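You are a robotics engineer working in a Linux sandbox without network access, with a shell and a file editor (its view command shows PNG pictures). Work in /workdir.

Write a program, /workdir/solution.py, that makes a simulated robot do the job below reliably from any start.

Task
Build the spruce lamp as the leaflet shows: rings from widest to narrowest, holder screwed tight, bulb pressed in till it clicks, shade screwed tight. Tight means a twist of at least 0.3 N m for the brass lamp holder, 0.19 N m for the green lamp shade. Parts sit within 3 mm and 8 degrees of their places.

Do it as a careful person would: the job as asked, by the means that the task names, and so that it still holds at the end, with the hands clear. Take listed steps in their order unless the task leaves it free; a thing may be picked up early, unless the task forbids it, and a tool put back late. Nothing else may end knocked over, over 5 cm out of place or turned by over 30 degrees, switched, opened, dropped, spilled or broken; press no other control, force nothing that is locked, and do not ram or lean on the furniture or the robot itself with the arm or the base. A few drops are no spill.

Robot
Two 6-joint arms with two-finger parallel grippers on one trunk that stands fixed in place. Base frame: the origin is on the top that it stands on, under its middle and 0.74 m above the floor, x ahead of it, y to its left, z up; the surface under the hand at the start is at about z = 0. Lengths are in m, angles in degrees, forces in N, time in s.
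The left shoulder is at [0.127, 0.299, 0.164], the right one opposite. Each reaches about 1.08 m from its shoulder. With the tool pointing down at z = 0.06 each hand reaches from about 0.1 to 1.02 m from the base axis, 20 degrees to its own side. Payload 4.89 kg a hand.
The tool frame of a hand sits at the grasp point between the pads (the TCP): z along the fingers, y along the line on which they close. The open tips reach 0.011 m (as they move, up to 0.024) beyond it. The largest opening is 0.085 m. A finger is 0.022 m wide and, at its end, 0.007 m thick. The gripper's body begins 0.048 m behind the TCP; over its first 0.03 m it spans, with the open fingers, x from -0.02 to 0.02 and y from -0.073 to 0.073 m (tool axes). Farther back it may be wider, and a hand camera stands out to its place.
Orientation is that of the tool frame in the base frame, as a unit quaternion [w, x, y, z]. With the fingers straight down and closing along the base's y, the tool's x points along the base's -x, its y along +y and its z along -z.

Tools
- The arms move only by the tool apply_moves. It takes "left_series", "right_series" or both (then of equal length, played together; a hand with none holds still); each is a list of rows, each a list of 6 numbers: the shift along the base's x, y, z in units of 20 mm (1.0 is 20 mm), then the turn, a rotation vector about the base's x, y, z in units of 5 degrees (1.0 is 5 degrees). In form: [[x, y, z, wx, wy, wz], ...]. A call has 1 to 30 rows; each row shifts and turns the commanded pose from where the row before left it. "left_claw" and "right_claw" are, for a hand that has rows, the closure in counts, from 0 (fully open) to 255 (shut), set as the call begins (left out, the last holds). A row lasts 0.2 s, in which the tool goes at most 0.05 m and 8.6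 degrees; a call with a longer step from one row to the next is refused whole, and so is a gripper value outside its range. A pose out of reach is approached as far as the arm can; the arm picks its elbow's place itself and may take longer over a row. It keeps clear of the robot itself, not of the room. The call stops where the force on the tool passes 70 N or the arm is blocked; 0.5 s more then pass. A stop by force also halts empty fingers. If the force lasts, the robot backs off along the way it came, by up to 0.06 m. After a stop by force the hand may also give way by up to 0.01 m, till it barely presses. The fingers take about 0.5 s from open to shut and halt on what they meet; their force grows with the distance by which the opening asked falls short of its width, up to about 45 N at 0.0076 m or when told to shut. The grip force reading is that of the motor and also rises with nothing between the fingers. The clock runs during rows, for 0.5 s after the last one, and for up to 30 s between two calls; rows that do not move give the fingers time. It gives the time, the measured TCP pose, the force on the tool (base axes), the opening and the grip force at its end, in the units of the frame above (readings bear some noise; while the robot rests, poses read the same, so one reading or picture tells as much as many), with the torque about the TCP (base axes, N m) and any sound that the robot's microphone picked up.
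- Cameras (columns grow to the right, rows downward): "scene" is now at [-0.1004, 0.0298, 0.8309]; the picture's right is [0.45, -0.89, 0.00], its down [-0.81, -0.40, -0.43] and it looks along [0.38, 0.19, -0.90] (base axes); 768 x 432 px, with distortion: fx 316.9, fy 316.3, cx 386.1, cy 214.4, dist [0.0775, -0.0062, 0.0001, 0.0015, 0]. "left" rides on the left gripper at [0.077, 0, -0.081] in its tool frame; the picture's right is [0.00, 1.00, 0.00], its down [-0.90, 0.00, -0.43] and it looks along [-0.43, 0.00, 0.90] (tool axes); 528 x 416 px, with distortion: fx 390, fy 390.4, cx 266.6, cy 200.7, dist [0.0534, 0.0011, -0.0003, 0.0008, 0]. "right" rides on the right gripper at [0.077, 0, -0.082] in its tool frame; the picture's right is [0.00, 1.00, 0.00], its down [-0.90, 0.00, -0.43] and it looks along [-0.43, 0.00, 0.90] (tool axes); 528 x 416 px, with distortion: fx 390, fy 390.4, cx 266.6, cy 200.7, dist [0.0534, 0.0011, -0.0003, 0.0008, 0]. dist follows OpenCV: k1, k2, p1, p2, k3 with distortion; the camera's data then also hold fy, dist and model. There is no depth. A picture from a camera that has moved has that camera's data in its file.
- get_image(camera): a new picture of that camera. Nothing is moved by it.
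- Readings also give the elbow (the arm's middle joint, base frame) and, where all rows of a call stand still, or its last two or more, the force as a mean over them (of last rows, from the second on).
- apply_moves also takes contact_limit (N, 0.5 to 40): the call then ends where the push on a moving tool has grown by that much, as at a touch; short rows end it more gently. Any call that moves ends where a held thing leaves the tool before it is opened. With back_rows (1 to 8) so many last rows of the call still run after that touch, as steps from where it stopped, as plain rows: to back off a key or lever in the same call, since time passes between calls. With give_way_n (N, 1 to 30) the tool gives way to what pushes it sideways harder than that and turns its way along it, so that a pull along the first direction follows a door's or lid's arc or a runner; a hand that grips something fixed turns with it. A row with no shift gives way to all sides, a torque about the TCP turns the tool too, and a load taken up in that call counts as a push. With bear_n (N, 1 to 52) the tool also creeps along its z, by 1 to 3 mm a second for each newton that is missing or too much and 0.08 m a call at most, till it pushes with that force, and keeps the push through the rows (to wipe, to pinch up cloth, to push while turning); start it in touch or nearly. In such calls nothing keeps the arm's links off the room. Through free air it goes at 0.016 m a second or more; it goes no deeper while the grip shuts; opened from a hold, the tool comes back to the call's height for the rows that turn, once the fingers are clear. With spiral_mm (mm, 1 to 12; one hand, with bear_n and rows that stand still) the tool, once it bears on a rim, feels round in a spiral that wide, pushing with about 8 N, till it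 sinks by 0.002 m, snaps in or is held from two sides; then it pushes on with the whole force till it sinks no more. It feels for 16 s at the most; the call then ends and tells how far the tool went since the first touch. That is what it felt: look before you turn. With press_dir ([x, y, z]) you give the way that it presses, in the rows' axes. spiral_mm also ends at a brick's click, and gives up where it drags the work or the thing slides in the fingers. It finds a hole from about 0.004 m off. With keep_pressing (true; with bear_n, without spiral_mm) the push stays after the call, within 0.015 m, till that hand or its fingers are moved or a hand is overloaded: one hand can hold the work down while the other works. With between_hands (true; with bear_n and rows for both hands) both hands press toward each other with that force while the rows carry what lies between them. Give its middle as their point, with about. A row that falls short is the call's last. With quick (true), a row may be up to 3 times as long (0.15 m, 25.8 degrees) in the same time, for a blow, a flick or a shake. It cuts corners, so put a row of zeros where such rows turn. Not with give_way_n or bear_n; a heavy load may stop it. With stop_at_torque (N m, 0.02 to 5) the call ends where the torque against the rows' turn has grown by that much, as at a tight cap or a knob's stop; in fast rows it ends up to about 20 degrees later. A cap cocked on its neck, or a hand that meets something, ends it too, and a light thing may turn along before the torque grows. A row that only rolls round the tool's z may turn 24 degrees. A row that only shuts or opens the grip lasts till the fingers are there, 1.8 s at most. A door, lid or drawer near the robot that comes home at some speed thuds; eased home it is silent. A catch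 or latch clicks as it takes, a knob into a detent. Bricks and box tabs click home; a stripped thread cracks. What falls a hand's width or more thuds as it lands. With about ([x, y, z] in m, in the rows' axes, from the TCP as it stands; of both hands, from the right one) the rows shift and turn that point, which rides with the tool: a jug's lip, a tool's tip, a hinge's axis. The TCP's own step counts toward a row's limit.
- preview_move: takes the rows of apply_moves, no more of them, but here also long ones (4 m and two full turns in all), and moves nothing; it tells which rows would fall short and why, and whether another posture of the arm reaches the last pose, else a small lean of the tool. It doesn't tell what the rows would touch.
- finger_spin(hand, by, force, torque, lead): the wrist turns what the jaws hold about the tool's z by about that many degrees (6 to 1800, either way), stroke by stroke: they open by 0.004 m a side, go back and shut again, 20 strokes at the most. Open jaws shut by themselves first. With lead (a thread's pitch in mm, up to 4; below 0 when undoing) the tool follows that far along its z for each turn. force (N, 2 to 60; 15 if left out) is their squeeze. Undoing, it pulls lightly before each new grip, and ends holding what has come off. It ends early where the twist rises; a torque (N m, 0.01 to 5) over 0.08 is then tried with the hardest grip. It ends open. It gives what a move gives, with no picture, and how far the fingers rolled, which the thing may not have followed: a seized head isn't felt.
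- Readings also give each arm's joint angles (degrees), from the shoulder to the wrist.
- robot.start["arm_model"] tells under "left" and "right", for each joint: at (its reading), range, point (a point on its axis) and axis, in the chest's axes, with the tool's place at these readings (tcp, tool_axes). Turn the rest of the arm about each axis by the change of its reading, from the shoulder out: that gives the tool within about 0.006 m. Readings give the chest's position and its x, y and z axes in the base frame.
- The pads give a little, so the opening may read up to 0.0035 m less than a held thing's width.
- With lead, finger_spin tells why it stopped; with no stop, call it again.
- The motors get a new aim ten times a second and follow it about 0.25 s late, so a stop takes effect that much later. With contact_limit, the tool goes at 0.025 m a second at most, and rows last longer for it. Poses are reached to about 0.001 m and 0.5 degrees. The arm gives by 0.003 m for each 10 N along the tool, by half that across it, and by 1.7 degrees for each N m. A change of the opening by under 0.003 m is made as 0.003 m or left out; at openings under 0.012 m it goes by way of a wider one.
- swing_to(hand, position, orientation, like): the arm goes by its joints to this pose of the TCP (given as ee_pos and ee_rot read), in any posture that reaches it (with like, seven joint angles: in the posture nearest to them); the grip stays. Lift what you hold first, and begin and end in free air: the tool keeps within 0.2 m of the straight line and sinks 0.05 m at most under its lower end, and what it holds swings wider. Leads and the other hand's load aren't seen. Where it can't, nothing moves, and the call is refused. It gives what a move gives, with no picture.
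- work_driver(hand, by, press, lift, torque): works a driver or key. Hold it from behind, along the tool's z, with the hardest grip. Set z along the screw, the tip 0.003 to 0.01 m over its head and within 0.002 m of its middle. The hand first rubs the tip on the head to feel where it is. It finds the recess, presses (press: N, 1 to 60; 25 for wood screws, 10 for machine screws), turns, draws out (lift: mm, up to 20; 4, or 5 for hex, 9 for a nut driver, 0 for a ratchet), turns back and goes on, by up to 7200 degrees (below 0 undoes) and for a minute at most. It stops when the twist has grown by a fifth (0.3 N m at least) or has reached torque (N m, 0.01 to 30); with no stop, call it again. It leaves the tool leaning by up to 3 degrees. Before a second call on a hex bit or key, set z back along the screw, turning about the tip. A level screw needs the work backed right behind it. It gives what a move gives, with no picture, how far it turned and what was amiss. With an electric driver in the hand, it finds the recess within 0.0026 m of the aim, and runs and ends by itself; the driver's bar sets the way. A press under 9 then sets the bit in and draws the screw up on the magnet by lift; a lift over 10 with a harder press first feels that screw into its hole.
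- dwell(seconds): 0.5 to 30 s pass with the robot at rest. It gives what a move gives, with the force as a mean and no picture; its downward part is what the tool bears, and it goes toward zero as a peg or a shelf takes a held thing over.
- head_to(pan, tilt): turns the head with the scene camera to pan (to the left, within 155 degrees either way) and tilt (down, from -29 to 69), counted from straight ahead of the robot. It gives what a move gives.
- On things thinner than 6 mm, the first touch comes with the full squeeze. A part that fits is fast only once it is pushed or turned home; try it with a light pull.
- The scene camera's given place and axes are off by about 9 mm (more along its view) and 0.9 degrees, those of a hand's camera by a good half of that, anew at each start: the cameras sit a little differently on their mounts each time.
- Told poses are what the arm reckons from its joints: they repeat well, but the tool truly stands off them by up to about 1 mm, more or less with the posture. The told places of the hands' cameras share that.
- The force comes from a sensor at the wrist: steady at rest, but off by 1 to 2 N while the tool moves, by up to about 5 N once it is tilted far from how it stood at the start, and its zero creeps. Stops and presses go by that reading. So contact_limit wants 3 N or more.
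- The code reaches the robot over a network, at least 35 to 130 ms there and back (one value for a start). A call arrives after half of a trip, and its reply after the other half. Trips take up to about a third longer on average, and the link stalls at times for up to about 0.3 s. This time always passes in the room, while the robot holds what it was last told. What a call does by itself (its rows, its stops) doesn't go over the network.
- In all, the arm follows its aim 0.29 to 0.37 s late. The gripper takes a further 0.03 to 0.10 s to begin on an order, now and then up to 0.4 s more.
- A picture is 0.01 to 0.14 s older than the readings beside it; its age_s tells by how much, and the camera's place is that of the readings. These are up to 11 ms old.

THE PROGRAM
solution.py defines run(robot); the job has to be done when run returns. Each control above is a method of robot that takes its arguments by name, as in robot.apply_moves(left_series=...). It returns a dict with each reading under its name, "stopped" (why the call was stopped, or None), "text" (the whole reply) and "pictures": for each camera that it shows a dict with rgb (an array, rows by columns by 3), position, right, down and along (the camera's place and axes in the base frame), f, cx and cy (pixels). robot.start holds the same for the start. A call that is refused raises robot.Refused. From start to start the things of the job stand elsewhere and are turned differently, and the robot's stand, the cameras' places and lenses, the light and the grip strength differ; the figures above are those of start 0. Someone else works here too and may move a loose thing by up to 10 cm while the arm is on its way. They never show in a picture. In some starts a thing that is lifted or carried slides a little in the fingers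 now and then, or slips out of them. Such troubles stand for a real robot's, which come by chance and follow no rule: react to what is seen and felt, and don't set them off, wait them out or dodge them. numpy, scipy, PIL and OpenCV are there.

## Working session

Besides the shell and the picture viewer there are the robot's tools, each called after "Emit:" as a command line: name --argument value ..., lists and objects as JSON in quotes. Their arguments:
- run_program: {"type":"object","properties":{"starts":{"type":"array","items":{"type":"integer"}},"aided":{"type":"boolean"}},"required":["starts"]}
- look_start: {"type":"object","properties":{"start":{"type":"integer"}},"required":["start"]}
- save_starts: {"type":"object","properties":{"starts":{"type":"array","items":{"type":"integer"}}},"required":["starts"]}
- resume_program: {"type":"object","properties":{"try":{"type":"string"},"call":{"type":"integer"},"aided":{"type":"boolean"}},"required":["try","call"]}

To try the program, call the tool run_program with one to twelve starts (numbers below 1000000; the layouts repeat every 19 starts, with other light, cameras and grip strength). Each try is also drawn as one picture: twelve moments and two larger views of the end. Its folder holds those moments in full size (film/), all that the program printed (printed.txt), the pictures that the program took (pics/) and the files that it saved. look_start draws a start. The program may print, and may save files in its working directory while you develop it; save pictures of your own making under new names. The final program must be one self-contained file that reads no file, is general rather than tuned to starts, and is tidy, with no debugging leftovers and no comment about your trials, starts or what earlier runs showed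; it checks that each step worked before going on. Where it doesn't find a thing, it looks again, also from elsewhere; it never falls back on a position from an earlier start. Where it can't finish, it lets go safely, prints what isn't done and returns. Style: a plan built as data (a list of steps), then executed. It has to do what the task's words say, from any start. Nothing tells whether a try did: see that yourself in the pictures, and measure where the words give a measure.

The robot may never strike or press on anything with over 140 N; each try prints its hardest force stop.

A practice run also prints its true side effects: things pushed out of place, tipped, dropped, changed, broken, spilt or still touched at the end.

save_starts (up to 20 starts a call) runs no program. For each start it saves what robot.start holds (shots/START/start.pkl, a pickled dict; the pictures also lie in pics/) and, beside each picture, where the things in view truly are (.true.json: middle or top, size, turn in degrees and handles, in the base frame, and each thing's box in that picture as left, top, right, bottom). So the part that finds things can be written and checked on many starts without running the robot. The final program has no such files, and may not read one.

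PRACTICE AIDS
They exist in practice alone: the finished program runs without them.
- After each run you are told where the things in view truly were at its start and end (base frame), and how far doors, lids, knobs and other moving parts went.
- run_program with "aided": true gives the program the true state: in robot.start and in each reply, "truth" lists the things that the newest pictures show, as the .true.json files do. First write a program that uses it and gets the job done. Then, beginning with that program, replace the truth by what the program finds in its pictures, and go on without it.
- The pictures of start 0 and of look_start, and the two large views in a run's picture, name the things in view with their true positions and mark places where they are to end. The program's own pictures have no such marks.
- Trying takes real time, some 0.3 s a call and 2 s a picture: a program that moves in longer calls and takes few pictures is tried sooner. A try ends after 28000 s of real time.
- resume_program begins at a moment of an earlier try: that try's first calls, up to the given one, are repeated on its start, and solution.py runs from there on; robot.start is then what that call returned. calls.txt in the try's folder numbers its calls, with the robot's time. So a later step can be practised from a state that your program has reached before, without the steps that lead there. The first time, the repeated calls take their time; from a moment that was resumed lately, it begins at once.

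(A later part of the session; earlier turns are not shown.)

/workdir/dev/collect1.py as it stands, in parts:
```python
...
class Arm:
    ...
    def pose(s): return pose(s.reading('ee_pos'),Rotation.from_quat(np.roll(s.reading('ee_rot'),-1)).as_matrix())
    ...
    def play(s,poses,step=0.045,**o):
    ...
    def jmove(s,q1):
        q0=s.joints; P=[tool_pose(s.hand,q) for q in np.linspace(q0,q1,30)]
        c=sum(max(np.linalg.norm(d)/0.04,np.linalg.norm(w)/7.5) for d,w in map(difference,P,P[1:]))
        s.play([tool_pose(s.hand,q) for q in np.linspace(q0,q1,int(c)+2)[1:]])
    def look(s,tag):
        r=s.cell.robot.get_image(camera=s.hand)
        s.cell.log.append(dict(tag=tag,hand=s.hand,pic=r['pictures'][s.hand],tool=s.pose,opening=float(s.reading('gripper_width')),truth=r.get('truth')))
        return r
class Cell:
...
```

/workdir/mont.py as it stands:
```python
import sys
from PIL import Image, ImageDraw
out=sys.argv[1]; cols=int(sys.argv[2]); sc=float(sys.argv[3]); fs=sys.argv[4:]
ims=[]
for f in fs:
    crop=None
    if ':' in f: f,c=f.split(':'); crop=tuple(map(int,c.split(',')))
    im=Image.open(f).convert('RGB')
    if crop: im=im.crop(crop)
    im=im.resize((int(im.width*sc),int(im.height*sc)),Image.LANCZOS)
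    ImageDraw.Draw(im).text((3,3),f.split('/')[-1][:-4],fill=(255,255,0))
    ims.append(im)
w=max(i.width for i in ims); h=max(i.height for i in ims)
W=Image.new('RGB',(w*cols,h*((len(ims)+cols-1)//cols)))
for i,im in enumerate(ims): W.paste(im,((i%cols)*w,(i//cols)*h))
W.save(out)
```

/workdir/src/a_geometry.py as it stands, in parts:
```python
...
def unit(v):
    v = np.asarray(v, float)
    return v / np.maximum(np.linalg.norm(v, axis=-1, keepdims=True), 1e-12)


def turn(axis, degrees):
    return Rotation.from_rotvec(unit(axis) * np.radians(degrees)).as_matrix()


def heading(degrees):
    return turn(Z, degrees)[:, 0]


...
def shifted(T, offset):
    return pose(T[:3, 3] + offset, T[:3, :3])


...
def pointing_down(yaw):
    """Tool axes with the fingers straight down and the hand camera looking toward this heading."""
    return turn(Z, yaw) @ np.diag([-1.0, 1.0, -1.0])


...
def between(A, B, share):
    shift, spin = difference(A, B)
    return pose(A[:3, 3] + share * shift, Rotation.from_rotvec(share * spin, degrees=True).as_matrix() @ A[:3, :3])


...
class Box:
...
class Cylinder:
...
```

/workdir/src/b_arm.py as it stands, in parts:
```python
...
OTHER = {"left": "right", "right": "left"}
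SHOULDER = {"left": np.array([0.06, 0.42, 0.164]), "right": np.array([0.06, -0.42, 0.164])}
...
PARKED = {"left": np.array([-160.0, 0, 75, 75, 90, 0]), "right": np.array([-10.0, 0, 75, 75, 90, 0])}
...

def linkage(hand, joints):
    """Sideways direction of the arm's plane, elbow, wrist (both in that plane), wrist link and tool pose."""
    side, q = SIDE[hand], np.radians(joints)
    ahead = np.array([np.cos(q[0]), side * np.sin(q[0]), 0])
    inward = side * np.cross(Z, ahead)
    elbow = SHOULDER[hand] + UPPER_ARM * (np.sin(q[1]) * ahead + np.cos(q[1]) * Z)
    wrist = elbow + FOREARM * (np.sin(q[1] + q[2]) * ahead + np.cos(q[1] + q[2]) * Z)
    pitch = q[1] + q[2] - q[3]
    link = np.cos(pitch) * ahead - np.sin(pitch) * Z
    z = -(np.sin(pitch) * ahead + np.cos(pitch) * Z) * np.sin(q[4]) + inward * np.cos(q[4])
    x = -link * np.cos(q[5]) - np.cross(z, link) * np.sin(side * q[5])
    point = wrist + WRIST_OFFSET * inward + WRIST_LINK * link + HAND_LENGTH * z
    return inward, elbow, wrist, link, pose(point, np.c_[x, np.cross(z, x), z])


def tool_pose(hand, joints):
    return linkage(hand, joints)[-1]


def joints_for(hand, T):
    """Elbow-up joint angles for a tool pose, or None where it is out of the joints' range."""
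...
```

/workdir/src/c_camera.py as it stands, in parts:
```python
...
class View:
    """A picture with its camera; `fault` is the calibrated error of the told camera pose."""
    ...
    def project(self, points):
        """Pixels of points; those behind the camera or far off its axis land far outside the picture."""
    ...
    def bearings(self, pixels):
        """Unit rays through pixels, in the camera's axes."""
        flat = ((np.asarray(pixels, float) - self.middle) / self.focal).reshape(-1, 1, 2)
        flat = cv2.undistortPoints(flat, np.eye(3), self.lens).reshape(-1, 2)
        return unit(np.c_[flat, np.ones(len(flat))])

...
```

```bash
cd /workdir; ls runs; for d in runs/01[0-3]*; do echo $d; cat $d/printed.txt | cut -c1-200; done
```

```text
002_start0
003_start0
004_start14
005_start14
006_start14
007_start14
008_start14
009_start14
010_start0
010_start1
010_start5
010_start7
runs/010_start0
right 2 [0.468 0.078 0.354] err [0.1 0.1 0. ] [ 0.   -0.11  0.  ] [38.6 19.1 66.5 85.7 90.  38.6]
left 2 [0.476 0.498 0.35 ] err [-0.1 -0.2  0.2] [0. 0. 0.] [-29.1 -12.3 100.4  88.1  90.  -29.1]
right 14 [ 0.555 -0.371  0.448] err [ 0.4 -0.1 -0.4] [ 0.34 -0.03  0.13] [-10.1   0.   75.   75.   89.7  -0.3]
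left 19 [0.521 0.416 0.32 ] err [ 0.1 -0.2  0. ] [ 0.16  0.2  -0.18] [ -16.3   -6.6  100.1   93.4   90.1 -149.7]
left 7 [0.385 0.256 0.32 ] err [-0.3  0.1 -0.1] [ 0.16  0.2  -0.18] [   5.2  -21.1  110.9   89.7   90.1 -128.1]
left 6 [0.255 0.118 0.32 ] err [ 0.2 -0.3  0.4] [-0.05  0.11 -0.07] [ 35.3 -21.8 111.2  89.5  89.9 -97.9]
left 14 [0.269 0.118 0.32 ] err [ 0.5 -0.3  0. ] [-0.04 -0.11 -0.02] [ 33.9 -20.6 110.6  90.   90.   -9.3]
left 14 [0.145 0.015 0.32 ] err [0.1 0.  0.2] [-0.06 -0.15  0.08] [ 59.3 -13.6 105.8  92.2  90.1 106.2]
left 6 [0.282 0.147 0.32 ] err [ 0.2 -0.  -0.2] [-0.11 -0.05 -0.07] [ 28.4 -23.1 112.1  89.1  89.9  75.2]
left 6 [0.405 0.292 0.32 ] err [ 0.3  0.1 -0.4] [-0.11 -0.05 -0.07] [ -1.2 -20.6 110.7  90.1  89.9  45.7]
left 14 [0.405 0.292 0.32 ] err [0.5 1.3 0.4] [-0.32  0.13  0.08] [ -1.4 -20.5 110.5  89.8  89.7 -44.5]
left 1 [0.405 0.292 0.32 ] err [0.5 1.3 0.4] [-0.32  0.13  0.19] [ -1.4 -20.5 110.5  89.8  89.7 -44.5]
left 1 [0.405 0.292 0.32 ] err [0.5 1.3 0.3] [-0.32  0.13  0.19] [ -1.4 -20.5 110.5  89.8  89.7 -44.5]
left 1 [0.405 0.292 0.32 ] err [0.5 1.3 0.3] [-0.32  0.13  0.19] [ -1.4 -20.5 110.5  89.8  89.7 -44.5]
clock 31.5 real 41.68736290931702 15:23:11
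runs/010_start1
right 3 [ 0.653 -0.282  0.35 ] err [0.2 0.2 0.4] [0. 0. 0.] [ 0.4 14.  73.7 87.7 90.   0.4]
left 2 [0.408 0.547 0.35 ] err [0.3 0.  0.5] [0. 0. 0.] [-41.2 -20.1 105.8  85.7  90.  -41.2]
right 6 [ 0.555 -0.371  0.448] err [ 0.3 -0.7 -0.6] [ 0.33 -0.14  0.13] [-10.2  -0.1  75.2  75.2  89.7  -0.3]
left 20 [0.557 0.427 0.32 ] err [ 0.4 -0.2  0.5] [-0.15  0.06 -0.23] [ -16.5   -1.6   95.4   93.7   89.8 -151.7]
left 7 [0.416 0.271 0.32 ] err [0.1 0.2 0.8] [-0.21 -0.09 -0.08] [   2.2  -17.9  108.7   90.9   89.8 -132.9]
left 6 [0.281 0.137 0.32 ] err [ 0.  -0.1  0.4] [-0.21 -0.09 -0.08] [  30.   -22.   111.4   89.5   89.9 -105.1]
left 14 [0.295 0.137 0.32 ] err [ 0.6 -0.1  1.1] [ 0.02 -0.26 -0.18] [ 29.  -20.5 110.4  90.   90.1 -16.3]
left 14 [0.168 0.038 0.32 ] err [0.2 0.1 0.8] [ 0.11  0.04 -0.08] [ 54.4 -16.  107.4  91.2  90.   99.4]
left 6 [0.31  0.165 0.32 ] err [-0.3  0.2  1.4] [ 0.06  0.15 -0.08] [ 23.5 -22.2 111.3  89.   90.   68.4]
left 6 [0.437 0.307 0.32 ] err [ 0.2 -0.2  0.9] [ 0.06  0.15 -0.08] [ -3.1 -16.5 107.7  91.1  90.   41.7]
left 13 [0.437 0.307 0.32 ] err [ 0.  -0.4  0.9] [-0.11  0.04 -0.18] [ -3.1 -16.6 107.8  91.1  90.  -48.3]
left 1 [0.437 0.307 0.32 ] err [ 0.  -0.4  0.9] [-0.11  0.04 -0.13] [ -3.1 -16.6 107.8  91.1  90.  -48.2]
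left 1 [0.437 0.307 0.32 ] err [ 0.  -0.4  0.9] [-0.11  0.04 -0.13] [ -3.1 -16.6 107.8  91.1  90.  -48.2]
left 1 [0.437 0.307 0.32 ] err [ 0.  -0.4  0.9] [-0.11  0.04 -0.13] [ -3.1 -16.6 107.8  91.1  90.  -48.2]
clock 29.6 real 40.58064866065979 15:23:10
runs/010_start5
right 3 [0.467 0.086 0.35 ] err [-0.1  0.   0.1] [0.11 0.   0.  ] [39.3 19.9 66.  85.8 90.  39.2]
left 2 [0.162 0.803 0.35 ] err [ 0.   0.  -0.6] [0. 0. 0.] [-94.8 -16.2 103.4  87.2  90.  -94.8]
right 14 [ 0.555 -0.371  0.448] err [-0.3  0.3 -0.1] [ 0.09 -0.24  0.13] [-10.   -0.2  75.2  75.2  89.9  -0.3]
left 19 [0.491 0.486 0.32 ] err [ 0.1 -0.7 -0.1] [-0.   -0.26 -0.19] [ -26.6  -10.5  103.5   93.1   89.9 -155.8]
left 7 [0.366 0.317 0.32 ] err [-0.4  0.2  0.1] [ 0.05 -0.1  -0.08] [  -5.8  -27.7  114.5   86.9   90.1 -134.9]
left 6 [0.247 0.169 0.32 ] err [-0.   0.  -0.4] [ 0.05 -0.1  -0.08] [  28.1  -29.4  115.4   86.1   90.1 -101. ]
left 14 [0.261 0.17  0.32 ] err [-0.3 -0.6 -0.3] [-0.07  0.15 -0.27] [ 26.5 -28.1 114.8  86.6  89.9 -12.7]
left 14 [0.145 0.059 0.32 ] err [-0.2 -0.6 -0.3] [ 0.31 -0.11 -0.08] [ 55.9 -19.8 110.   90.   90.2 106.8]
left 6 [0.272 0.2   0.32 ] err [-0.8 -0.4 -0.1] [ 0.1   0.05 -0.19] [ 20.2 -30.6 115.9  85.3  90.   71. ]
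left 6 [0.384 0.354 0.32 ] err [-0.4  0.6 -0.3] [-0.05  0.1  -0.08] [-12.6 -26.5 113.9  87.3  89.9  38.3]
left 13 [0.384 0.354 0.32 ] err [-0.5  0.2 -0.5] [ 0.    0.   -0.27] [-12.5 -26.5 114.   87.4  90.  -51.6]
left 1 [0.384 0.354 0.32 ] err [-0.5  0.2 -0.4] [ 0.    0.   -0.16] [-12.5 -26.6 114.   87.5  90.  -51.6]
left 1 [0.384 0.354 0.32 ] err [-0.5  0.2 -0.5] [ 0.    0.   -0.16] [-12.5 -26.6 114.   87.5  90.  -51.6]
left 1 [0.384 0.354 0.32 ] err [-0.5  0.2 -0.5] [ 0.    0.   -0.16] [-12.5 -26.6 114.   87.5  90.  -51.6]
clock 32.8 real 44.043999433517456 15:23:12
runs/010_start7
right 3 [0.473 0.042 0.35 ] err [-0.4  0.4  0.4] [0. 0. 0.] [35.8 15.4 71.8 87.3 90.  35.8]
left 3 [0.422 0.583 0.35 ] err [-0.3 -0.1 -0.1] [0. 0. 0.] [-44.  -16.1 103.3  87.2  90.  -44.1]
right 13 [ 0.555 -0.371  0.448] err [-0.5  0.5 -0.4] [0.35 0.08 0.02] [-10.1   0.   75.1  74.9  89.7  -0.2]
left 20 [0.498 0.41  0.32 ] err [-0.5  0.3 -0.7] [ 0.17  0.19 -0.06] [ -16.4  -10.   103.    93.    90.2 -153.4]
left 7 [0.352 0.259 0.32 ] err [-0.7  0.4 -0.1] [0.21 0.08 0.04] [   5.2  -26.   113.6   87.5   90.2 -131.6]
left 6 [0.213 0.129 0.32 ] err [-0.1  0.6 -0.8] [ 0.   -0.    0.04] [ 38.  -26.9 114.2  87.3  90.  -98.8]
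left 13 [0.228 0.129 0.32 ] err [ 0.3  0.4 -0.5] [-0.05 -0.11  0.2 ] [ 36.4 -25.7 113.6  88.   90.  -10.2]
left 13 [0.097 0.034 0.32 ] err [-0.4  0.1 -1.1] [ 0.04 -0.11  0.04] [ 64.4 -17.6 108.8  91.2  90.1 107.6]
left 6 [0.243 0.157 0.32 ] err [-0.2  0.8 -1.2] [ 0.   -0.    0.04] [ 30.4 -28.2 115.   86.7  90.   73.6]
left 6 [0.374 0.294 0.32 ] err [ 0.2  0.6 -0.8] [0.   0.   0.04] [ -1.6 -25.2 113.3  88.1  90.   41.6]
left 14 [0.374 0.294 0.32 ] err [ 0.4 -0.  -1.7] [-0.11  0.05 -0.06] [ -1.5 -25.1 113.4  88.3  89.9 -48.4]
left 1 [0.374 0.294 0.32 ] err [ 0.4 -0.  -1.7] [-0.11  0.05  0.09] [ -1.5 -25.1 113.4  88.3  89.9 -48.3]
left 1 [0.374 0.294 0.32 ] err [ 0.4 -0.  -1.7] [-0.11  0.05  0.09] [ -1.5 -25.1 113.4  88.3  89.9 -48.3]
left 1 [0.374 0.294 0.32 ] err [ 0.4 -0.  -1.7] [-0.11  0.05  0.09] [ -1.5 -25.1 113.4  88.3  89.9 -48.3]
clock 33.4 real 45.48535180091858 15:23:15
```

```bash
cd /workdir; python mont.py m.png 4 0.75 $(ls runs/010_start5/pics/0[0-9][0-9]_left.png | tail -8) $(ls runs/010_start7/pics/0[0-9][0-9]_left.png | tail -8)
```

```text
(no output)
```

View /workdir/m.png

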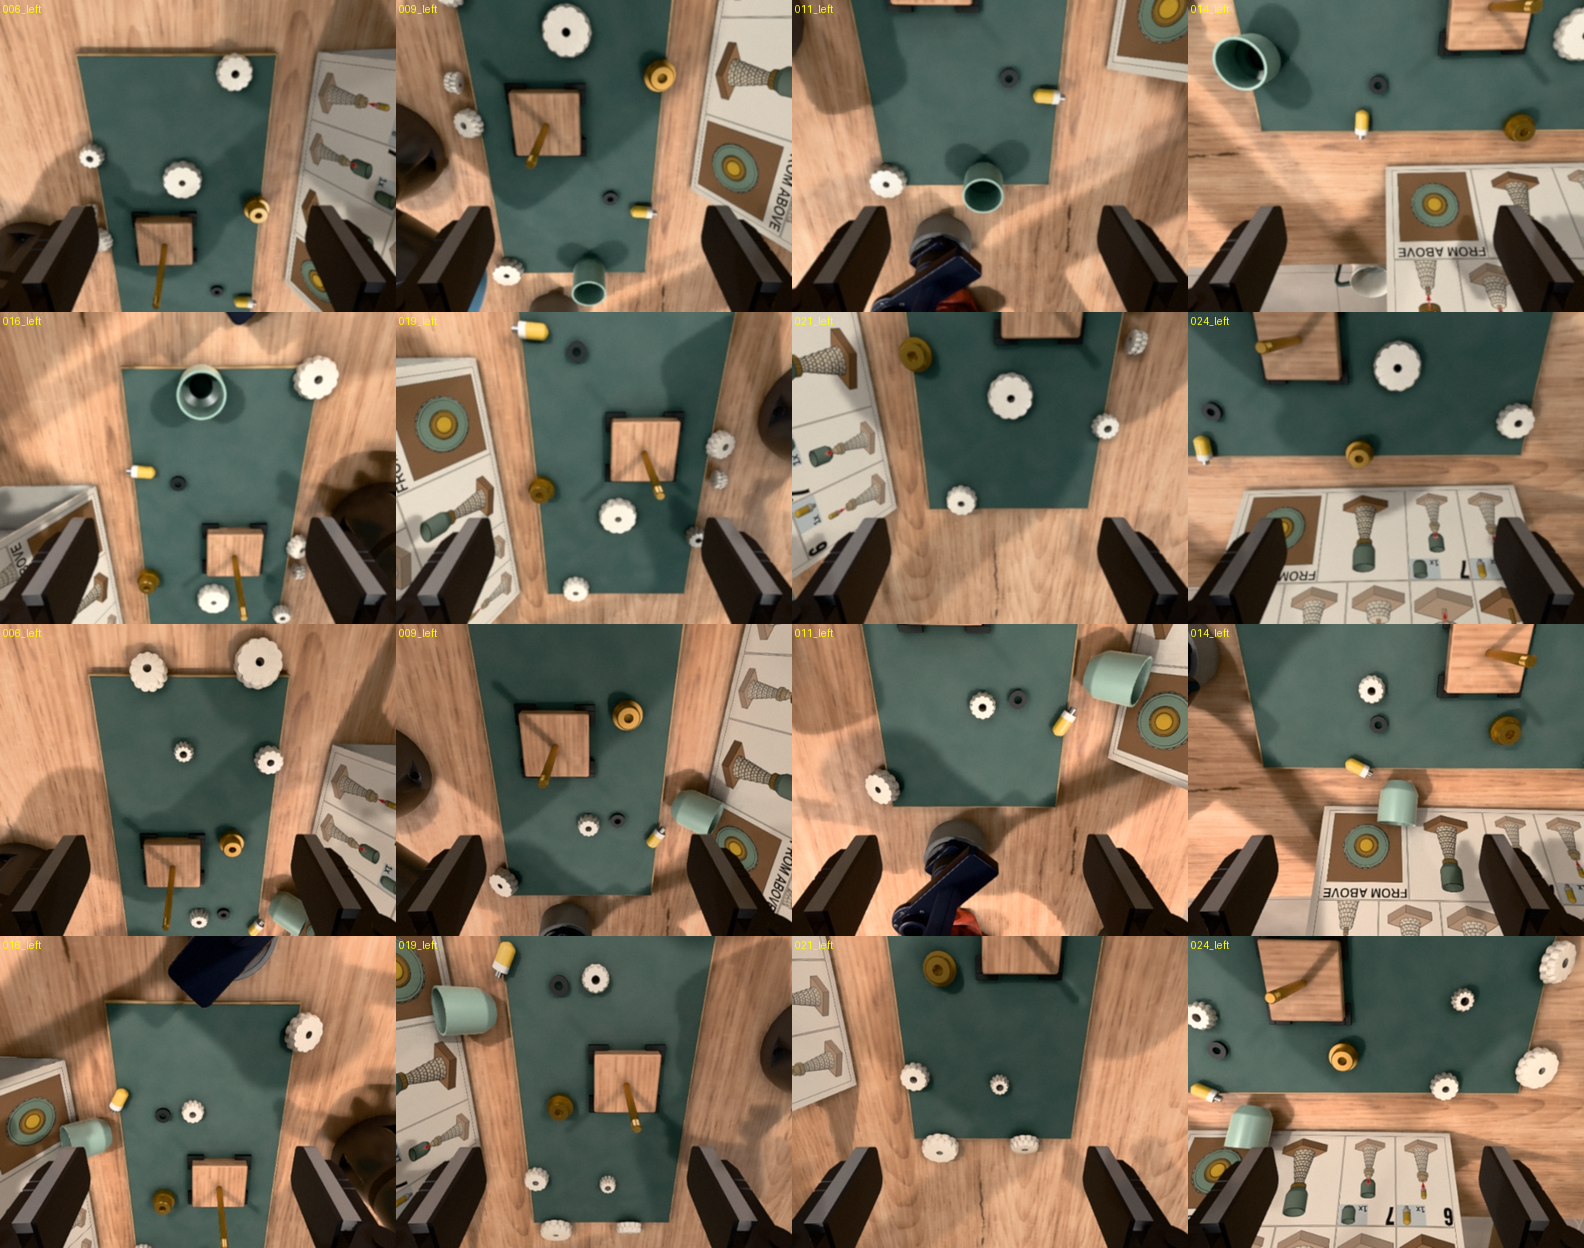

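```bash
cd /workdir && python - <<'E'
import cv2,numpy as np
ims=[]
for f,(l,t) in [('runs/010_start7/pics/011_left.png',(60,216)),('runs/010_start5/pics/011_left.png',(60,216)),('runs/010_start7/pics/016_left.png',(160,0)),('runs/010_start1/pics/011_left.png',(60,216))]:
    im=cv2.imread(f)[t:t+200,l:l+260]; im=(255*(im/255)**0.5).astype('u1'); im=cv2.resize(im,None,fx=3,fy=3,interpolation=cv2.INTER_CUBIC)
    for x in range(0,260,20): cv2.putText(im,str(x+l),(x*3,10),0,0.35,(0,0,255)); cv2.line(im,(x*3,0),(x*3,600),(0,255,255),1) if x%40==0 else 0
    for y in range(0,200,20): cv2.putText(im,str(y+t),(0,y*3+4),0,0.35,(0,0,255)); cv2.line(im,(0,y*3),(780,y*3),(0,255,255),1) if y%40==0 else 0
    ims.append(im)
cv2.imwrite('m.png',np.vstack([np.hstack(ims[:2]),np.hstack(ims[2:])]))
E
```

```text
[ WARN:0@0.073] global loadsave.cpp:275 findDecoder imread_('runs/010_start1/pics/011_left.png'): can't open/read file: check file path/integrity
Traceback (most recent call last):
  File "<stdin>", line 4, in <module>
TypeError: 'NoneType' object is not subscriptable
```

View /workdir/m.png

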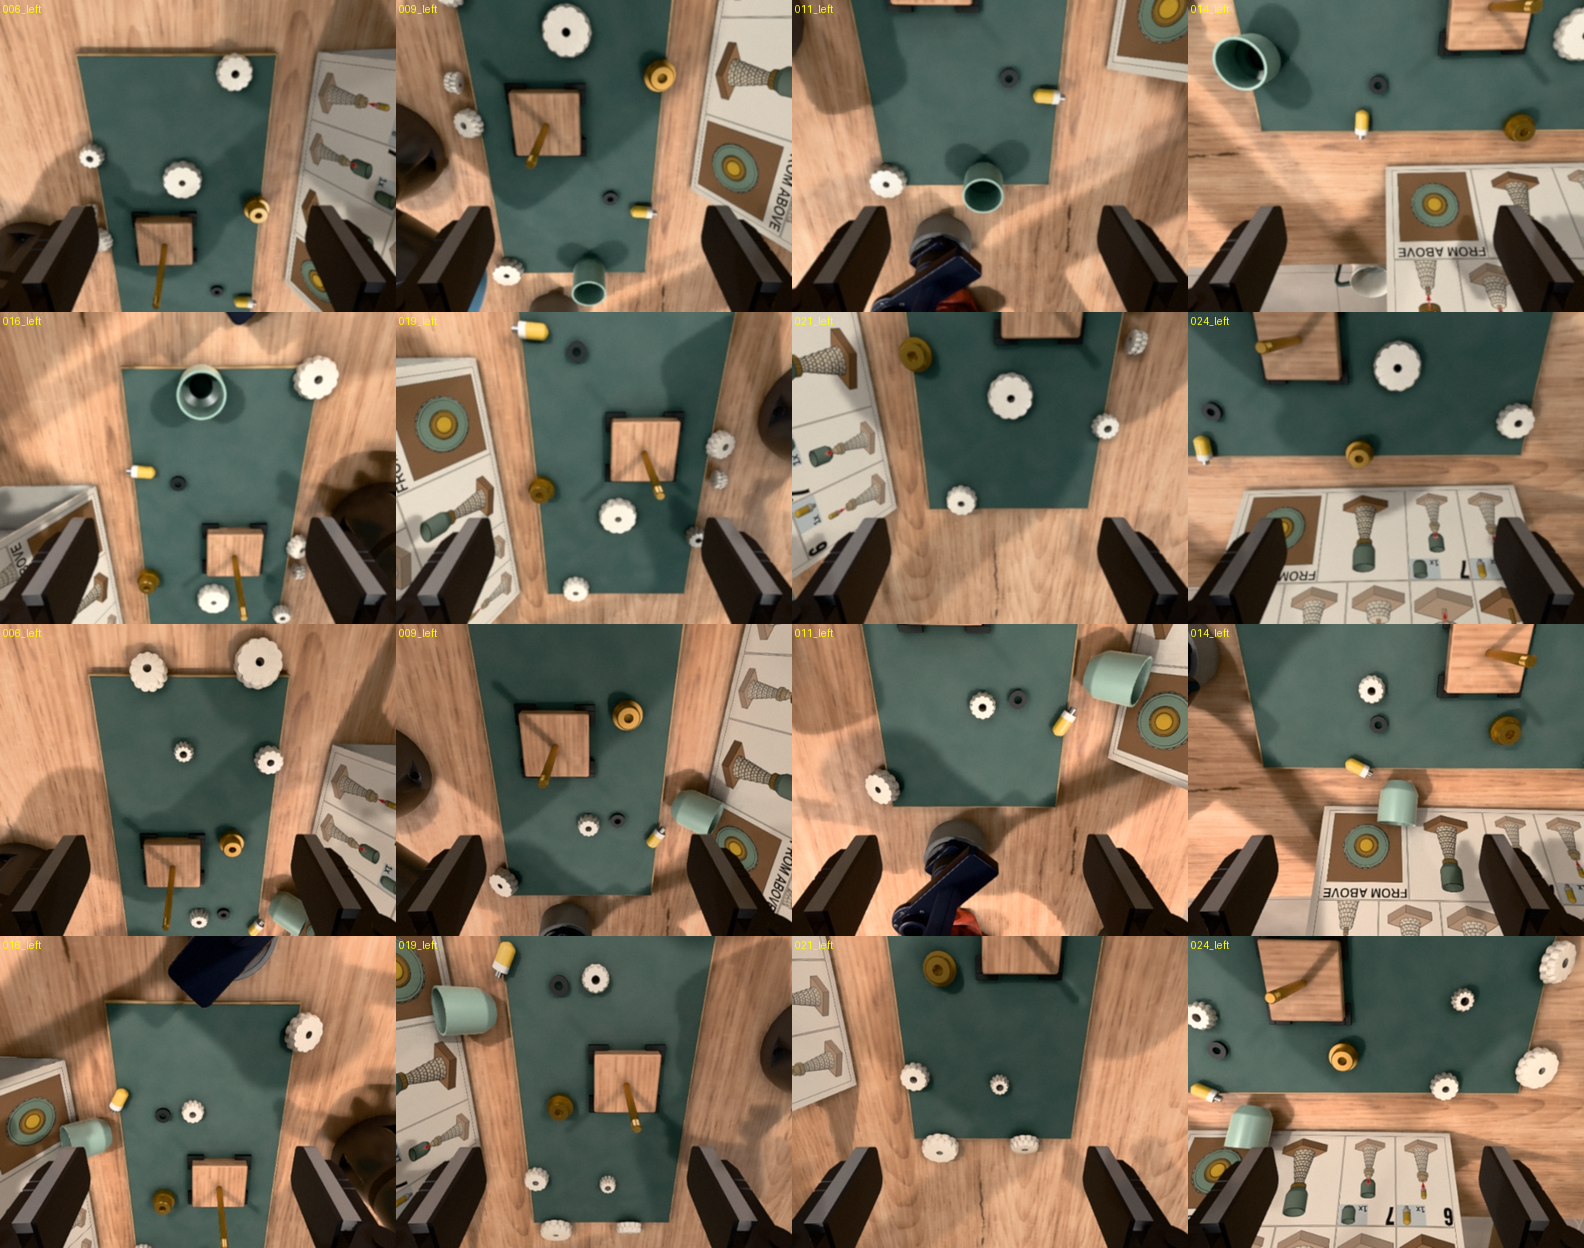

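```bash
cd /workdir && sed '/^def run/,$d' dev/collect1.py > dev/simple.py && cat > dev/e10.py <<'E'
def aimcam(eye,at):
    z=unit(np.subtract(at,eye)); x=unit(np.cross(z,Z)); C=np.c_[x,np.cross(z,x),z]
    CR=np.array([[0,1,0],[-0.902,0,-0.431],[-0.431,0,0.902]]).T
    R=Rotation.from_matrix(C@CR.T).as_matrix(); return pose(eye-R@[0.0778,0,-0.0806],R)
def run(robot):
    import sys; sys.stdout=open('log.txt','w')
    c=Cell(robot); L,R=Arm(c,'left'),Arm(c,'right')
    for a in (R,L): a.play([shifted(a.aim,max(0.35-a.aim[2,3],0)*Z)])
    R.jmove(PARKED['right'])
    for eye,at in [((0.36,0.1,0.42),(0,0,0.2)),((0.15,0.25,0.45),(0,0,0.15)),((0.42,0.3,0.36),(0,0,0.25))]:
        q=joints_for('left',aimcam(np.array(eye),at)); print(q)
        if q is not None: L.jmove(q); L.look('mast')
    L.jmove(joints_for('left',pose([0.33,0.25,0.22],pointing_down(-30))))
    p0=L.pose[:3,3]; tot=np.zeros(3)
    def step(d,n=1,z=1):
        nonlocal tot
        d=np.array(d)/1000; tot=tot+d
        c.readings=robot.apply_moves(left_series=[list(d/0.02/n)+[0,0,0]]*n+[[0]*6]*z)
        print('step',d*1000,'cmd',np.round(tot*1000,1),'got',np.round((L.pose[:3,3]-p0)*1000,1))
    for k in range(5): step([1,0,0])
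    for k in range(5): step([-1,0,0])
    for k in range(6): step([0,0.3,0])
    for k in range(6): step([0,-0.3,0])
    for k in range(4): step([0,0,0])
    for k in range(3): step([0,0,30]); step([0,0,-30])
    for k in range(3): step([30,0,0],3); step([-30,0,0],3)
    for k in range(3): step([0,0,30],10); step([0,0,-30],10)
    r=robot.apply_moves(left_series=[[-0.7,0.6,0,0,0,0]]*15); print(r['text']); c.readings=r
    p0=L.pose[:3,3]; tot=np.zeros(3); step([0,0,0]); step([10,-10,0])
    pickle.dump(dict(log=c.log),open('log.pkl','wb')); sys.stdout.flush()
E
cat src/a_geometry.py src/b_arm.py src/c_camera.py dev/simple.py dev/e10.py > solution.py
```

```text
(no output)
```

Emit:
run_program --starts '[1]' --aided true

```text
start 1: the program ran to its end; ended at 81 s after 57 calls; force stops 0; side effects: none; picture: runs/011_start1/film.png
truly, at the start (base frame, m): porcelain scale ring middle [0.593, 0.455, 0.02], turned -68.0 degrees; porcelain scale ring middle [0.176, 0.285, 0.016], turned -35.0 degrees; porcelain scale ring middle [0.498, 0.343, 0.02], turned 37.0 degrees; porcelain scale ring middle [0.462, 0.434, 0.02], turned 48.0 degrees; porcelain scale ring middle [0.299, 0.216, 0.02], turned -135.0 degrees; brass lamp holder middle [0.547, 0.241, 0.014], turned 8.0 degrees; yellow push-in bulb middle [0.44, 0.214, 0.021], turned -162.0 degrees; green lamp shade middle [0.35, 0.076, 0.042], turned 111.0 degrees; lamp foot middle [0.342, 0.29, 0.078], turned -134.0 degrees; lamp work board middle [0.364, 0.269, 0.01], turned -134.0 degrees; lamp leaflet middle [0.57, 0.065, 0.133], turned -134.0 degrees
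truly, at the end (base frame, m): porcelain scale ring middle [0.593, 0.455, 0.02], turned -68.0 degrees; porcelain scale ring middle [0.176, 0.285, 0.016], turned -35.0 degrees; porcelain scale ring middle [0.498, 0.343, 0.02], turned 37.0 degrees; porcelain scale ring middle [0.247, 0.333, 0.02], turned -95.0 degrees; porcelain scale ring middle [0.462, 0.434, 0.02], turned 48.0 degrees; porcelain scale ring middle [0.299, 0.216, 0.02], turned -135.0 degrees; brass lamp holder middle [0.547, 0.241, 0.014], turned 8.0 degrees; yellow push-in bulb middle [0.44, 0.214, 0.021], turned -162.0 degrees; green lamp shade middle [0.35, 0.076, 0.042], turned 111.0 degrees; lamp foot middle [0.342, 0.29, 0.078], turned -134.0 degrees; lamp work board middle [0.364, 0.269, 0.01], turned -134.0 degrees; lamp leaflet middle [0.57, 0.065, 0.133], turned -134.0 degrees
```

```bash
cd /workdir; cat runs/011*/log.txt | cut -c1-250; python mont.py m.png 3 1 $(ls runs/011*/pics/*_left.png | tail -3)
```

```text
right 3 [ 0.653 -0.282  0.35 ] err [0.1 0.2 0.2] [0. 0. 0.] [ 0.4 14.  73.7 87.7 90.   0.4]
left 2 [0.408 0.547 0.35 ] err [0.2 0.  0.2] [0. 0. 0.] [-41.2 -20.1 105.8  85.8  90.  -41.2]
right 6 [ 0.555 -0.371  0.448] err [-0.  -0.8 -0.4] [ 0.21 -0.25  0.13] [-10.2  -0.2  75.3  75.2  89.7  -0.4]
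[16.36680626 18.41226086 88.08889011 22.32620232 58.24198064  3.07357174]
left 15 [0.289 0.08  0.336] err [ 0.1 -0.4  0.6] [0.11 0.22 0.1 ] [16.4 18.5 88.  22.1 58.2  3.1]
[-41.86077365 -44.78154355 125.89345463  12.25534653  73.91903602
   6.11449003]
left 11 [0.125 0.208 0.349] err [2.7 2.3 5.5] [-0.56  0.25 -1.21] [-40.  -42.9 124.9  12.6  73.2   6.1]
SHORT clock: 10.8
left_ee_pos: [0.1277, 0.2106, 0.3546]
left_ee_rot: [-0.504, -0.395, 0.716, -0.279]
left_force: [0.3, 1.2, 1.6]
left_ft_torque: [0.14, -0.09, 0.01]
left_gripper_width: 0.0852
left_grasp_force: 0.1
left_joint angles: [-40.0, -42.9, 0.0, 124.9, 12.6, 73.2, 6.1]
left_elbow: [-0.157, 0.2291, 0.4751]
left hand out of reach, approached as far as the arm can: row 10 (row 10: the arm would meet the robot's body; short by 0.006 m and 1.0 degrees)
right_ee_pos: [0.5549, -0.3716, 0.4479]
right_ee_rot: [0.001, 0.085, 0.996, 0.002]
right_force: [0.5, -0.2, -0.3]
right_ft_torque: [0.03, 0.07, 0.0]
right_gripper_width: 0.0852
right_grasp_force: 0.0
right_joint angles: [-10.1, -0.1, 0.0, 75.2, 75.2, 89.8, -0.3]
right_elbow: [0.0599, -0.4133, 0.5892]
left joints allow a turn about the tool's z of: [0.0, -120.0]
chest position: [0.0003, -0.0001, 0.164]
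chest axes: [[1.0, 0.0, 0.0], [0.0, 1.0, 0.0], [0.0, 0.0, 1.0]]
head pan, tilt: [22.2, 58.5]
[-11.64583168  21.2476872  102.3194831   18.84511128  66.80844524
  -5.90767025]
left 9 [0.341 0.244 0.303] err [-0.2  0.  -0.3] [ 0.11 -0.17 -0.06] [-11.6  21.2 102.3  19.   66.9  -5.8]
left 17 [0.33 0.25 0.22] err [-0.3  0.   0.5] [-0.03 -0.11  0.2 ] [  7.3 -27.3 129.  101.7  90.  -22.5]
step [1. 0. 0.] cmd [1. 0. 0.] got [0.9 0.5 0.1]
step [1. 0. 0.] cmd [2. 0. 0.] got [ 2.3 -0.1  0. ]
step [1. 0. 0.] cmd [3. 0. 0.] got [ 3.3  0.  -0.1]
step [1. 0. 0.] cmd [4. 0. 0.] got [ 4.2  0.5 -0.2]
step [1. 0. 0.] cmd [5. 0. 0.] got [ 5.5 -0.1 -0.1]
step [-1.  0.  0.] cmd [4. 0. 0.] got [ 3.8  0.7 -0.3]
step [-1.  0.  0.] cmd [3. 0. 0.] got [ 3.2  0.1 -0.3]
step [-1.  0.  0.] cmd [2. 0. 0.] got [ 2.2 -0.2 -0.3]
step [-1.  0.  0.] cmd [1. 0. 0.] got [ 1.   0.3 -0.3]
step [-1.  0.  0.] cmd [0. 0. 0.] got [ 0.   0.2 -0.2]
step [0.  0.3 0. ] cmd [0.  0.3 0. ] got [ 0.1  0.2 -0.2]
step [0.  0.3 0. ] cmd [0.  0.6 0. ] got [ 0.6  1.1 -0.3]
step [0.  0.3 0. ] cmd [0.  0.9 0. ] got [ 0.6  1.  -0.3]
step [0.  0.3 0. ] cmd [0.  1.2 0. ] got [ 0.6  1.  -0.3]
step [0.  0.3 0. ] cmd [0.  1.5 0. ] got [ 0.6  1.  -0.3]
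step [0.  0.3 0. ] cmd [0.  1.8 0. ] got [ 0.2  2.1 -0.3]
step [ 0.  -0.3  0. ] cmd [0.  1.5 0. ] got [ 0.2  2.1 -0.3]
step [ 0.  -0.3  0. ] cmd [0.  1.2 0. ] got [ 0.7  1.2 -0.5]
step [ 0.  -0.3  0. ] cmd [0.  0.9 0. ] got [ 0.7  1.2 -0.5]
step [ 0.  -0.3  0. ] cmd [0.  0.6 0. ] got [ 0.7  1.2 -0.5]
step [ 0.  -0.3  0. ] cmd [0.  0.3 0. ] got [-0.1 -0.1 -0.5]
step [ 0.  -0.3  0. ] cmd [0. 0. 0.] got [ 0.   0.  -0.5]
step [0. 0. 0.] cmd [0. 0. 0.] got [-0.1  0.  -0.5]
step [0. 0. 0.] cmd [0. 0. 0.] got [-0.1  0.  -0.5]
step [0. 0. 0.] cmd [0. 0. 0.] got [-0.1  0.  -0.5]
step [0. 0. 0.] cmd [0. 0. 0.] got [-0.1  0.  -0.5]
step [ 0.  0. 30.] cmd [ 0.  0. 30.] got [-0.2 -0.1 29.8]
step [  0.   0. -30.] cmd [0. 0. 0.] got [ 0.5  0.4 -0.6]
step [ 0.  0. 30.] cmd [ 0.  0. 30.] got [ 0.4  0.4 29.6]
step [  0.   0. -30.] cmd [0. 0. 0.] got [ 0.5  0.2 -0.8]
step [ 0.  0. 30.] cmd [ 0.  0. 30.] got [ 0.4  0.3 29.6]
step [  0.   0. -30.] cmd [0. 0. 0.] got [0.6 0.3 0. ]
step [30.  0.  0.] cmd [30.  0.  0.] got [30.5 -0.1 -0.8]
step [-30.   0.   0.] cmd [0. 0. 0.] got [ 0.8  0.5 -0.4]
step [30.  0.  0.] cmd [30.  0.  0.] got [30.4  0.3 -0.6]
step [-30.   0.   0.] cmd [0. 0. 0.] got [ 0.4  0.3 -0.9]
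step [30.  0.  0.] cmd [30.  0.  0.] got [30.2 -0.1 -0.4]
step [-30.   0.   0.] cmd [0. 0. 0.] got [ 0.6  0.4 -0.9]
step [ 0.  0. 30.] cmd [ 0.  0. 30.] got [ 0.3  0.3 29.6]
step [  0.   0. -30.] cmd [0. 0. 0.] got [ 0.3 -0.1 -0.4]
step [ 0.  0. 30.] cmd [ 0.  0. 30.] got [ 0.1  0.1 29.9]
step [  0.   0. -30.] cmd [0. 0. 0.] got [ 0.1  0.  -0.4]
step [ 0.  0. 30.] cmd [ 0.  0. 30.] got [-0.2  0.  29.5]
step [  0.   0. -30.] cmd [0. 0. 0.] got [ 0.2  0.3 -0.4]
clock: 78.9
left_ee_pos: [0.2216, 0.343, 0.2202]
left_ee_rot: [0.002, 0.257, 0.966, -0.001]
left_force: [0.0, -0.8, -0.6]
left_ft_torque: [0.13, 0.0, 0.01]
left_gripper_width: 0.0852
left_grasp_force: 0.0
left_joint angles: [-23.3, -59.3, 0.0, 137.3, 78.0, 89.8, -53.1]
left_elbow: [-0.2732, 0.269, 0.381]
left hand out of reach, approached as far as the arm can: row 8 (row 8: the arm would meet the robot's body; short by 0.005 m and 0.0 degrees)
right_ee_pos: [0.5549, -0.3715, 0.4479]
right_ee_rot: [0.001, 0.085, 0.996, 0.002]
right_force: [0.5, 0.3, -0.1]
right_ft_torque: [-0.04, 0.08, 0.0]
right_gripper_width: 0.0852
right_grasp_force: 0.1
right_joint angles: [-10.1, -0.1, 0.0, 75.2, 75.2, 89.8, -0.3]
right_elbow: [0.0599, -0.4133, 0.5892]
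left joints allow a turn about the tool's z of: [0.0, -100.0]
chest position: [0.0003, -0.0001, 0.164]
chest axes: [[1.0, 0.0, 0.0], [0.0, 1.0, 0.0], [0.0, 0.0, 1.0]]
head pan, tilt: [22.2, 58.5]
step [0. 0. 0.] cmd [0. 0. 0.] got [0.2 0.  0.1]
step [ 10. -10.   0.] cmd [ 10. -10.   0.] got [  9.7 -10.3  -0.2]
```

View /workdir/m.png

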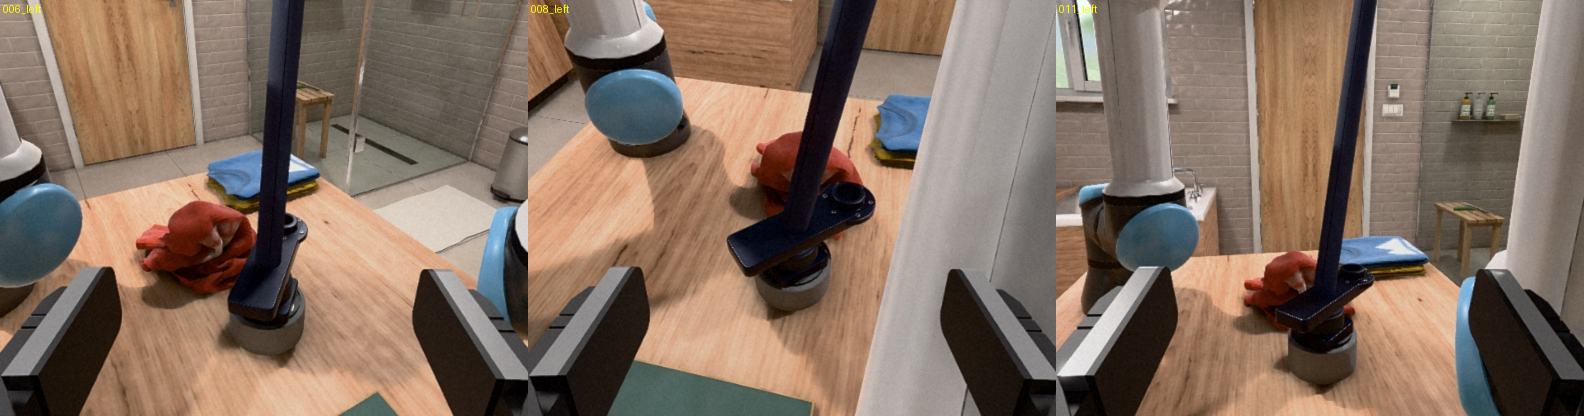

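```bash
cd /workdir; cat > /tmp/t.py <<'E'
exec(''.join(open('/workdir/src/'+f).read() for f in ['a_geometry.py','b_arm.py','c_camera.py']))
import pickle,glob
V=[View(e['pic']) for e in pickle.load(open(glob.glob('runs/011*/log.pkl')[0],'rb'))['log']]
def tri(px):
    A=np.zeros((3,3)); b=np.zeros(3)
    for v,p in zip(V,px):
        if p is None: continue
        d=v.place[:3,:3]@v.bearings([p])[0]; M=np.eye(3)-np.outer(d,d); A+=M; b+=M@v.eye
    return np.round(np.linalg.solve(A,b),3)
print(tri([(229,298),(200,238),(220,312)]),tri([(275,306),(218,268),(246,320)]),tri([(289,221),(318,195),(295,271)]),tri([(268,260),(270,225),(270,285)]))
for v,p in zip(V,[(284,0),(318,0),(306,0)]):
    d=v.place[:3,:3]@v.bearings([p])[0]; print(v.eye-d*v.eye[1]/d[1])
print(V[0].project(np.array([[0,0,0],[0,0.045,0.05],[0,-0.045,0.05],[0.045,0,0]])))
E
python /tmp/t.py
```

```text
[ 0.068 -0.026  0.11 ] [0.073 0.025 0.117] [-0.072  0.006  0.129] [-0.004  0.003  0.12 ]
[-0.05658197  0.          0.39471454]
[-0.0503167   0.          0.34791451]
[-0.09371938  0.          0.51497253]
[[266.97194283 328.58366689]
 [301.08963005 308.56153345]
 [234.47037469 294.72246171]
 [257.40747198 355.82806981]]
```

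```bash
cd /workdir && python - <<'E'
s=open('src/b_arm.py').read()
old=s[s.index('MAST = '):s.index('\n\n\ndef linkage')]
new='''MAST = [Cylinder(np.array([0, 0, 0.055]), Z, 0.05, 0.055), Box(pose([-0.01, 0, 0.113]), (0.087, 0.032, 0.014)),
        Cylinder(np.array([-0.07, 0, 0.48]), unit([-0.18, 0, 1]), 0.025, 0.37)]'''
open('src/b_arm.py','w').write(s.replace(old,new))
E
cat > dev/e11.py <<'E'
def run(robot):
    import sys,re; sys.stdout=open('log.txt','w')
    c=Cell(robot); L,R=Arm(c,'left'),Arm(c,'right')
    for a in (R,L): a.play([shifted(a.aim,max(0.35-a.aim[2,3],0)*Z)])
    R.jmove(PARKED['right'])
    L.jmove(joints_for('left',pose([0.36,0.2,0.25],pointing_down(-30))))
    rng=np.random.default_rng(int(robot.start['left_ee_pos'][0]*1e4)); out=[]
    def probe(a,A,B):
        q=joints_for(a.hand,A)
        if q is None: return
        P=[a.aim]+[tool_pose(a.hand,x) for x in np.linspace(a.joints,q,5)[1:]]+[between(A,B,k/26) for k in range(1,27)]
        rows=[np.r_[d/0.02,w/5].tolist() for d,w in map(difference,P,P[1:])]
        try: r=robot.preview_move(**{a.hand+'_series':rows})
        except robot.Refused as e: print('refused',e); return
        out.append(dict(hand=a.hand,P=P[1:],text=r['text'],other=Arm(c,OTHER[a.hand]).joints))
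    for k in range(110):
        b=rng.uniform(-90,20); z=rng.uniform(0.02,0.3); Rr=turn(heading(rng.uniform(0,360)),rng.choice([0,0,20,45,90]))@pointing_down(b+rng.uniform(-150,150))
        z=max(z,0.17) if Rr[2,2]>-0.5 else z
        S=SHOULDER['left']*[1,1,0]+z*Z
        probe(L,pose(S+0.4*heading(b),Rr),pose(S+0.1*heading(b),Rr))
    for k in range(40):
        b=rng.uniform(0,100); z=rng.uniform(0.02,0.3); Rr=pointing_down(rng.uniform(-200,90))
        probe(L,pose(z*Z+0.2*heading(b),Rr),pose(z*Z+0.02*heading(b),Rr))
    L.jmove(np.array([-20,0,75,75,90,0.])); L.jmove(PARKED['left']); L.look('parked')
    R.jmove(joints_for('right',pose([0.3,0.15,0.35],pointing_down(60))))
    for k in range(60):
        b=rng.uniform(-100,0); z=rng.uniform(0.02,0.25); Rr=pointing_down(rng.uniform(-200,90))
        S=SHOULDER['left']*[1,1,0]+z*Z
        probe(R,pose(S+0.26*heading(max(b,-70)),Rr),pose(S+0.06*heading(b),Rr))
    for k in range(20):
        z=rng.uniform(0.02,0.25); y=rng.uniform(0.1,0.25); Rr=pointing_down(rng.uniform(-200,90))
        probe(R,pose([0.25,y,z],Rr),pose([-0.05,y,z],Rr))
    pickle.dump(out,open('probe.pkl','wb')); sys.stdout.flush()
E
cat src/a_geometry.py src/b_arm.py src/c_camera.py dev/simple.py dev/e11.py > solution.py
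```

```text
(no output)
```

Emit:
run_program --starts '[1,8]' --aided true

```text
start 1: the program ran to its end; ended at 32 s after 230 calls; force stops 0; side effects: none; picture: runs/012_start1/film.png
truly, at the start (base frame, m): porcelain scale ring middle [0.593, 0.455, 0.02], turned -68.0 degrees; porcelain scale ring middle [0.176, 0.285, 0.016], turned -35.0 degrees; porcelain scale ring middle [0.498, 0.343, 0.02], turned 37.0 degrees; porcelain scale ring middle [0.462, 0.434, 0.02], turned 48.0 degrees; porcelain scale ring middle [0.299, 0.216, 0.02], turned -135.0 degrees; brass lamp holder middle [0.547, 0.241, 0.014], turned 8.0 degrees; yellow push-in bulb middle [0.44, 0.214, 0.021], turned -162.0 degrees; green lamp shade middle [0.35, 0.076, 0.042], turned 111.0 degrees; lamp foot middle [0.342, 0.29, 0.078], turned -134.0 degrees; lamp work board middle [0.364, 0.269, 0.01], turned -134.0 degrees; lamp leaflet middle [0.57, 0.065, 0.133], turned -134.0 degrees
truly, at the end (base frame, m): porcelain scale ring middle [0.593, 0.455, 0.02], turned -68.0 degrees; porcelain scale ring middle [0.176, 0.285, 0.016], turned -35.0 degrees; porcelain scale ring middle [0.498, 0.343, 0.02], turned 37.0 degrees; porcelain scale ring middle [0.247, 0.333, 0.02], turned -95.0 degrees; porcelain scale ring middle [0.462, 0.434, 0.02], turned 48.0 degrees; porcelain scale ring middle [0.299, 0.216, 0.02], turned -135.0 degrees; brass lamp holder middle [0.547, 0.241, 0.014], turned 8.0 degrees; yellow push-in bulb middle [0.44, 0.214, 0.021], turned -162.0 degrees; green lamp shade middle [0.35, 0.076, 0.042], turned 111.0 degrees; lamp foot middle [0.342, 0.29, 0.078], turned -134.0 degrees; lamp work board middle [0.364, 0.269, 0.01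], turned -134.0 degrees; lamp leaflet middle [0.57, 0.065, 0.133], turned -134.0 degrees

start 8: the program ran to its end; ended at 34 s after 225 calls; force stops 0; side effects: none; picture: runs/012_start8/film.png
truly, at the start (base frame, m): porcelain scale ring middle [0.503, 0.497, 0.02], turned 116.0 degrees; porcelain scale ring middle [0.095, 0.093, 0.017], turned -125.0 degrees; porcelain scale ring middle [0.537, 0.279, 0.02], turned 157.0 degrees; porcelain scale ring middle [0.42, 0.339, 0.02], turned 117.0 degrees; porcelain scale ring middle [0.62, 0.325, 0.013], turned 37.0 degrees; brass lamp holder middle [0.438, 0.148, 0.014], turned -146.0 degrees; yellow push-in bulb middle [0.427, 0.26, 0.021], turned 71.0 degrees; green lamp shade middle [0.234, 0.118, 0.042], turned 141.0 degrees; lamp leaflet middle [0.533, 0.057, 0.133], turned -140.0 degrees
truly, at the end (base frame, m): porcelain scale ring middle [0.503, 0.497, 0.02], turned 116.0 degrees; porcelain scale ring middle [0.095, 0.093, 0.017], turned -125.0 degrees; porcelain scale ring middle [0.205, 0.351, 0.015], turned -82.0 degrees; porcelain scale ring middle [0.537, 0.279, 0.02], turned 157.0 degrees; porcelain scale ring middle [0.42, 0.339, 0.02], turned 117.0 degrees; porcelain scale ring middle [0.62, 0.325, 0.013], turned 37.0 degrees; brass lamp holder middle [0.438, 0.148, 0.014], turned -146.0 degrees; yellow push-in bulb middle [0.427, 0.26, 0.021], turned 71.0 degrees; green lamp shade middle [0.234, 0.118, 0.042], turned 141.0 degrees; lamp foot middle [0.325, 0.301, 0.078], turned -140.0 degrees; lamp leaflet middle [0.533, 0.057, 0.133], turned -140.0 degrees; lamp work board middle [0.345, 0.278, 0.01], turned -140.0 degrees
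```

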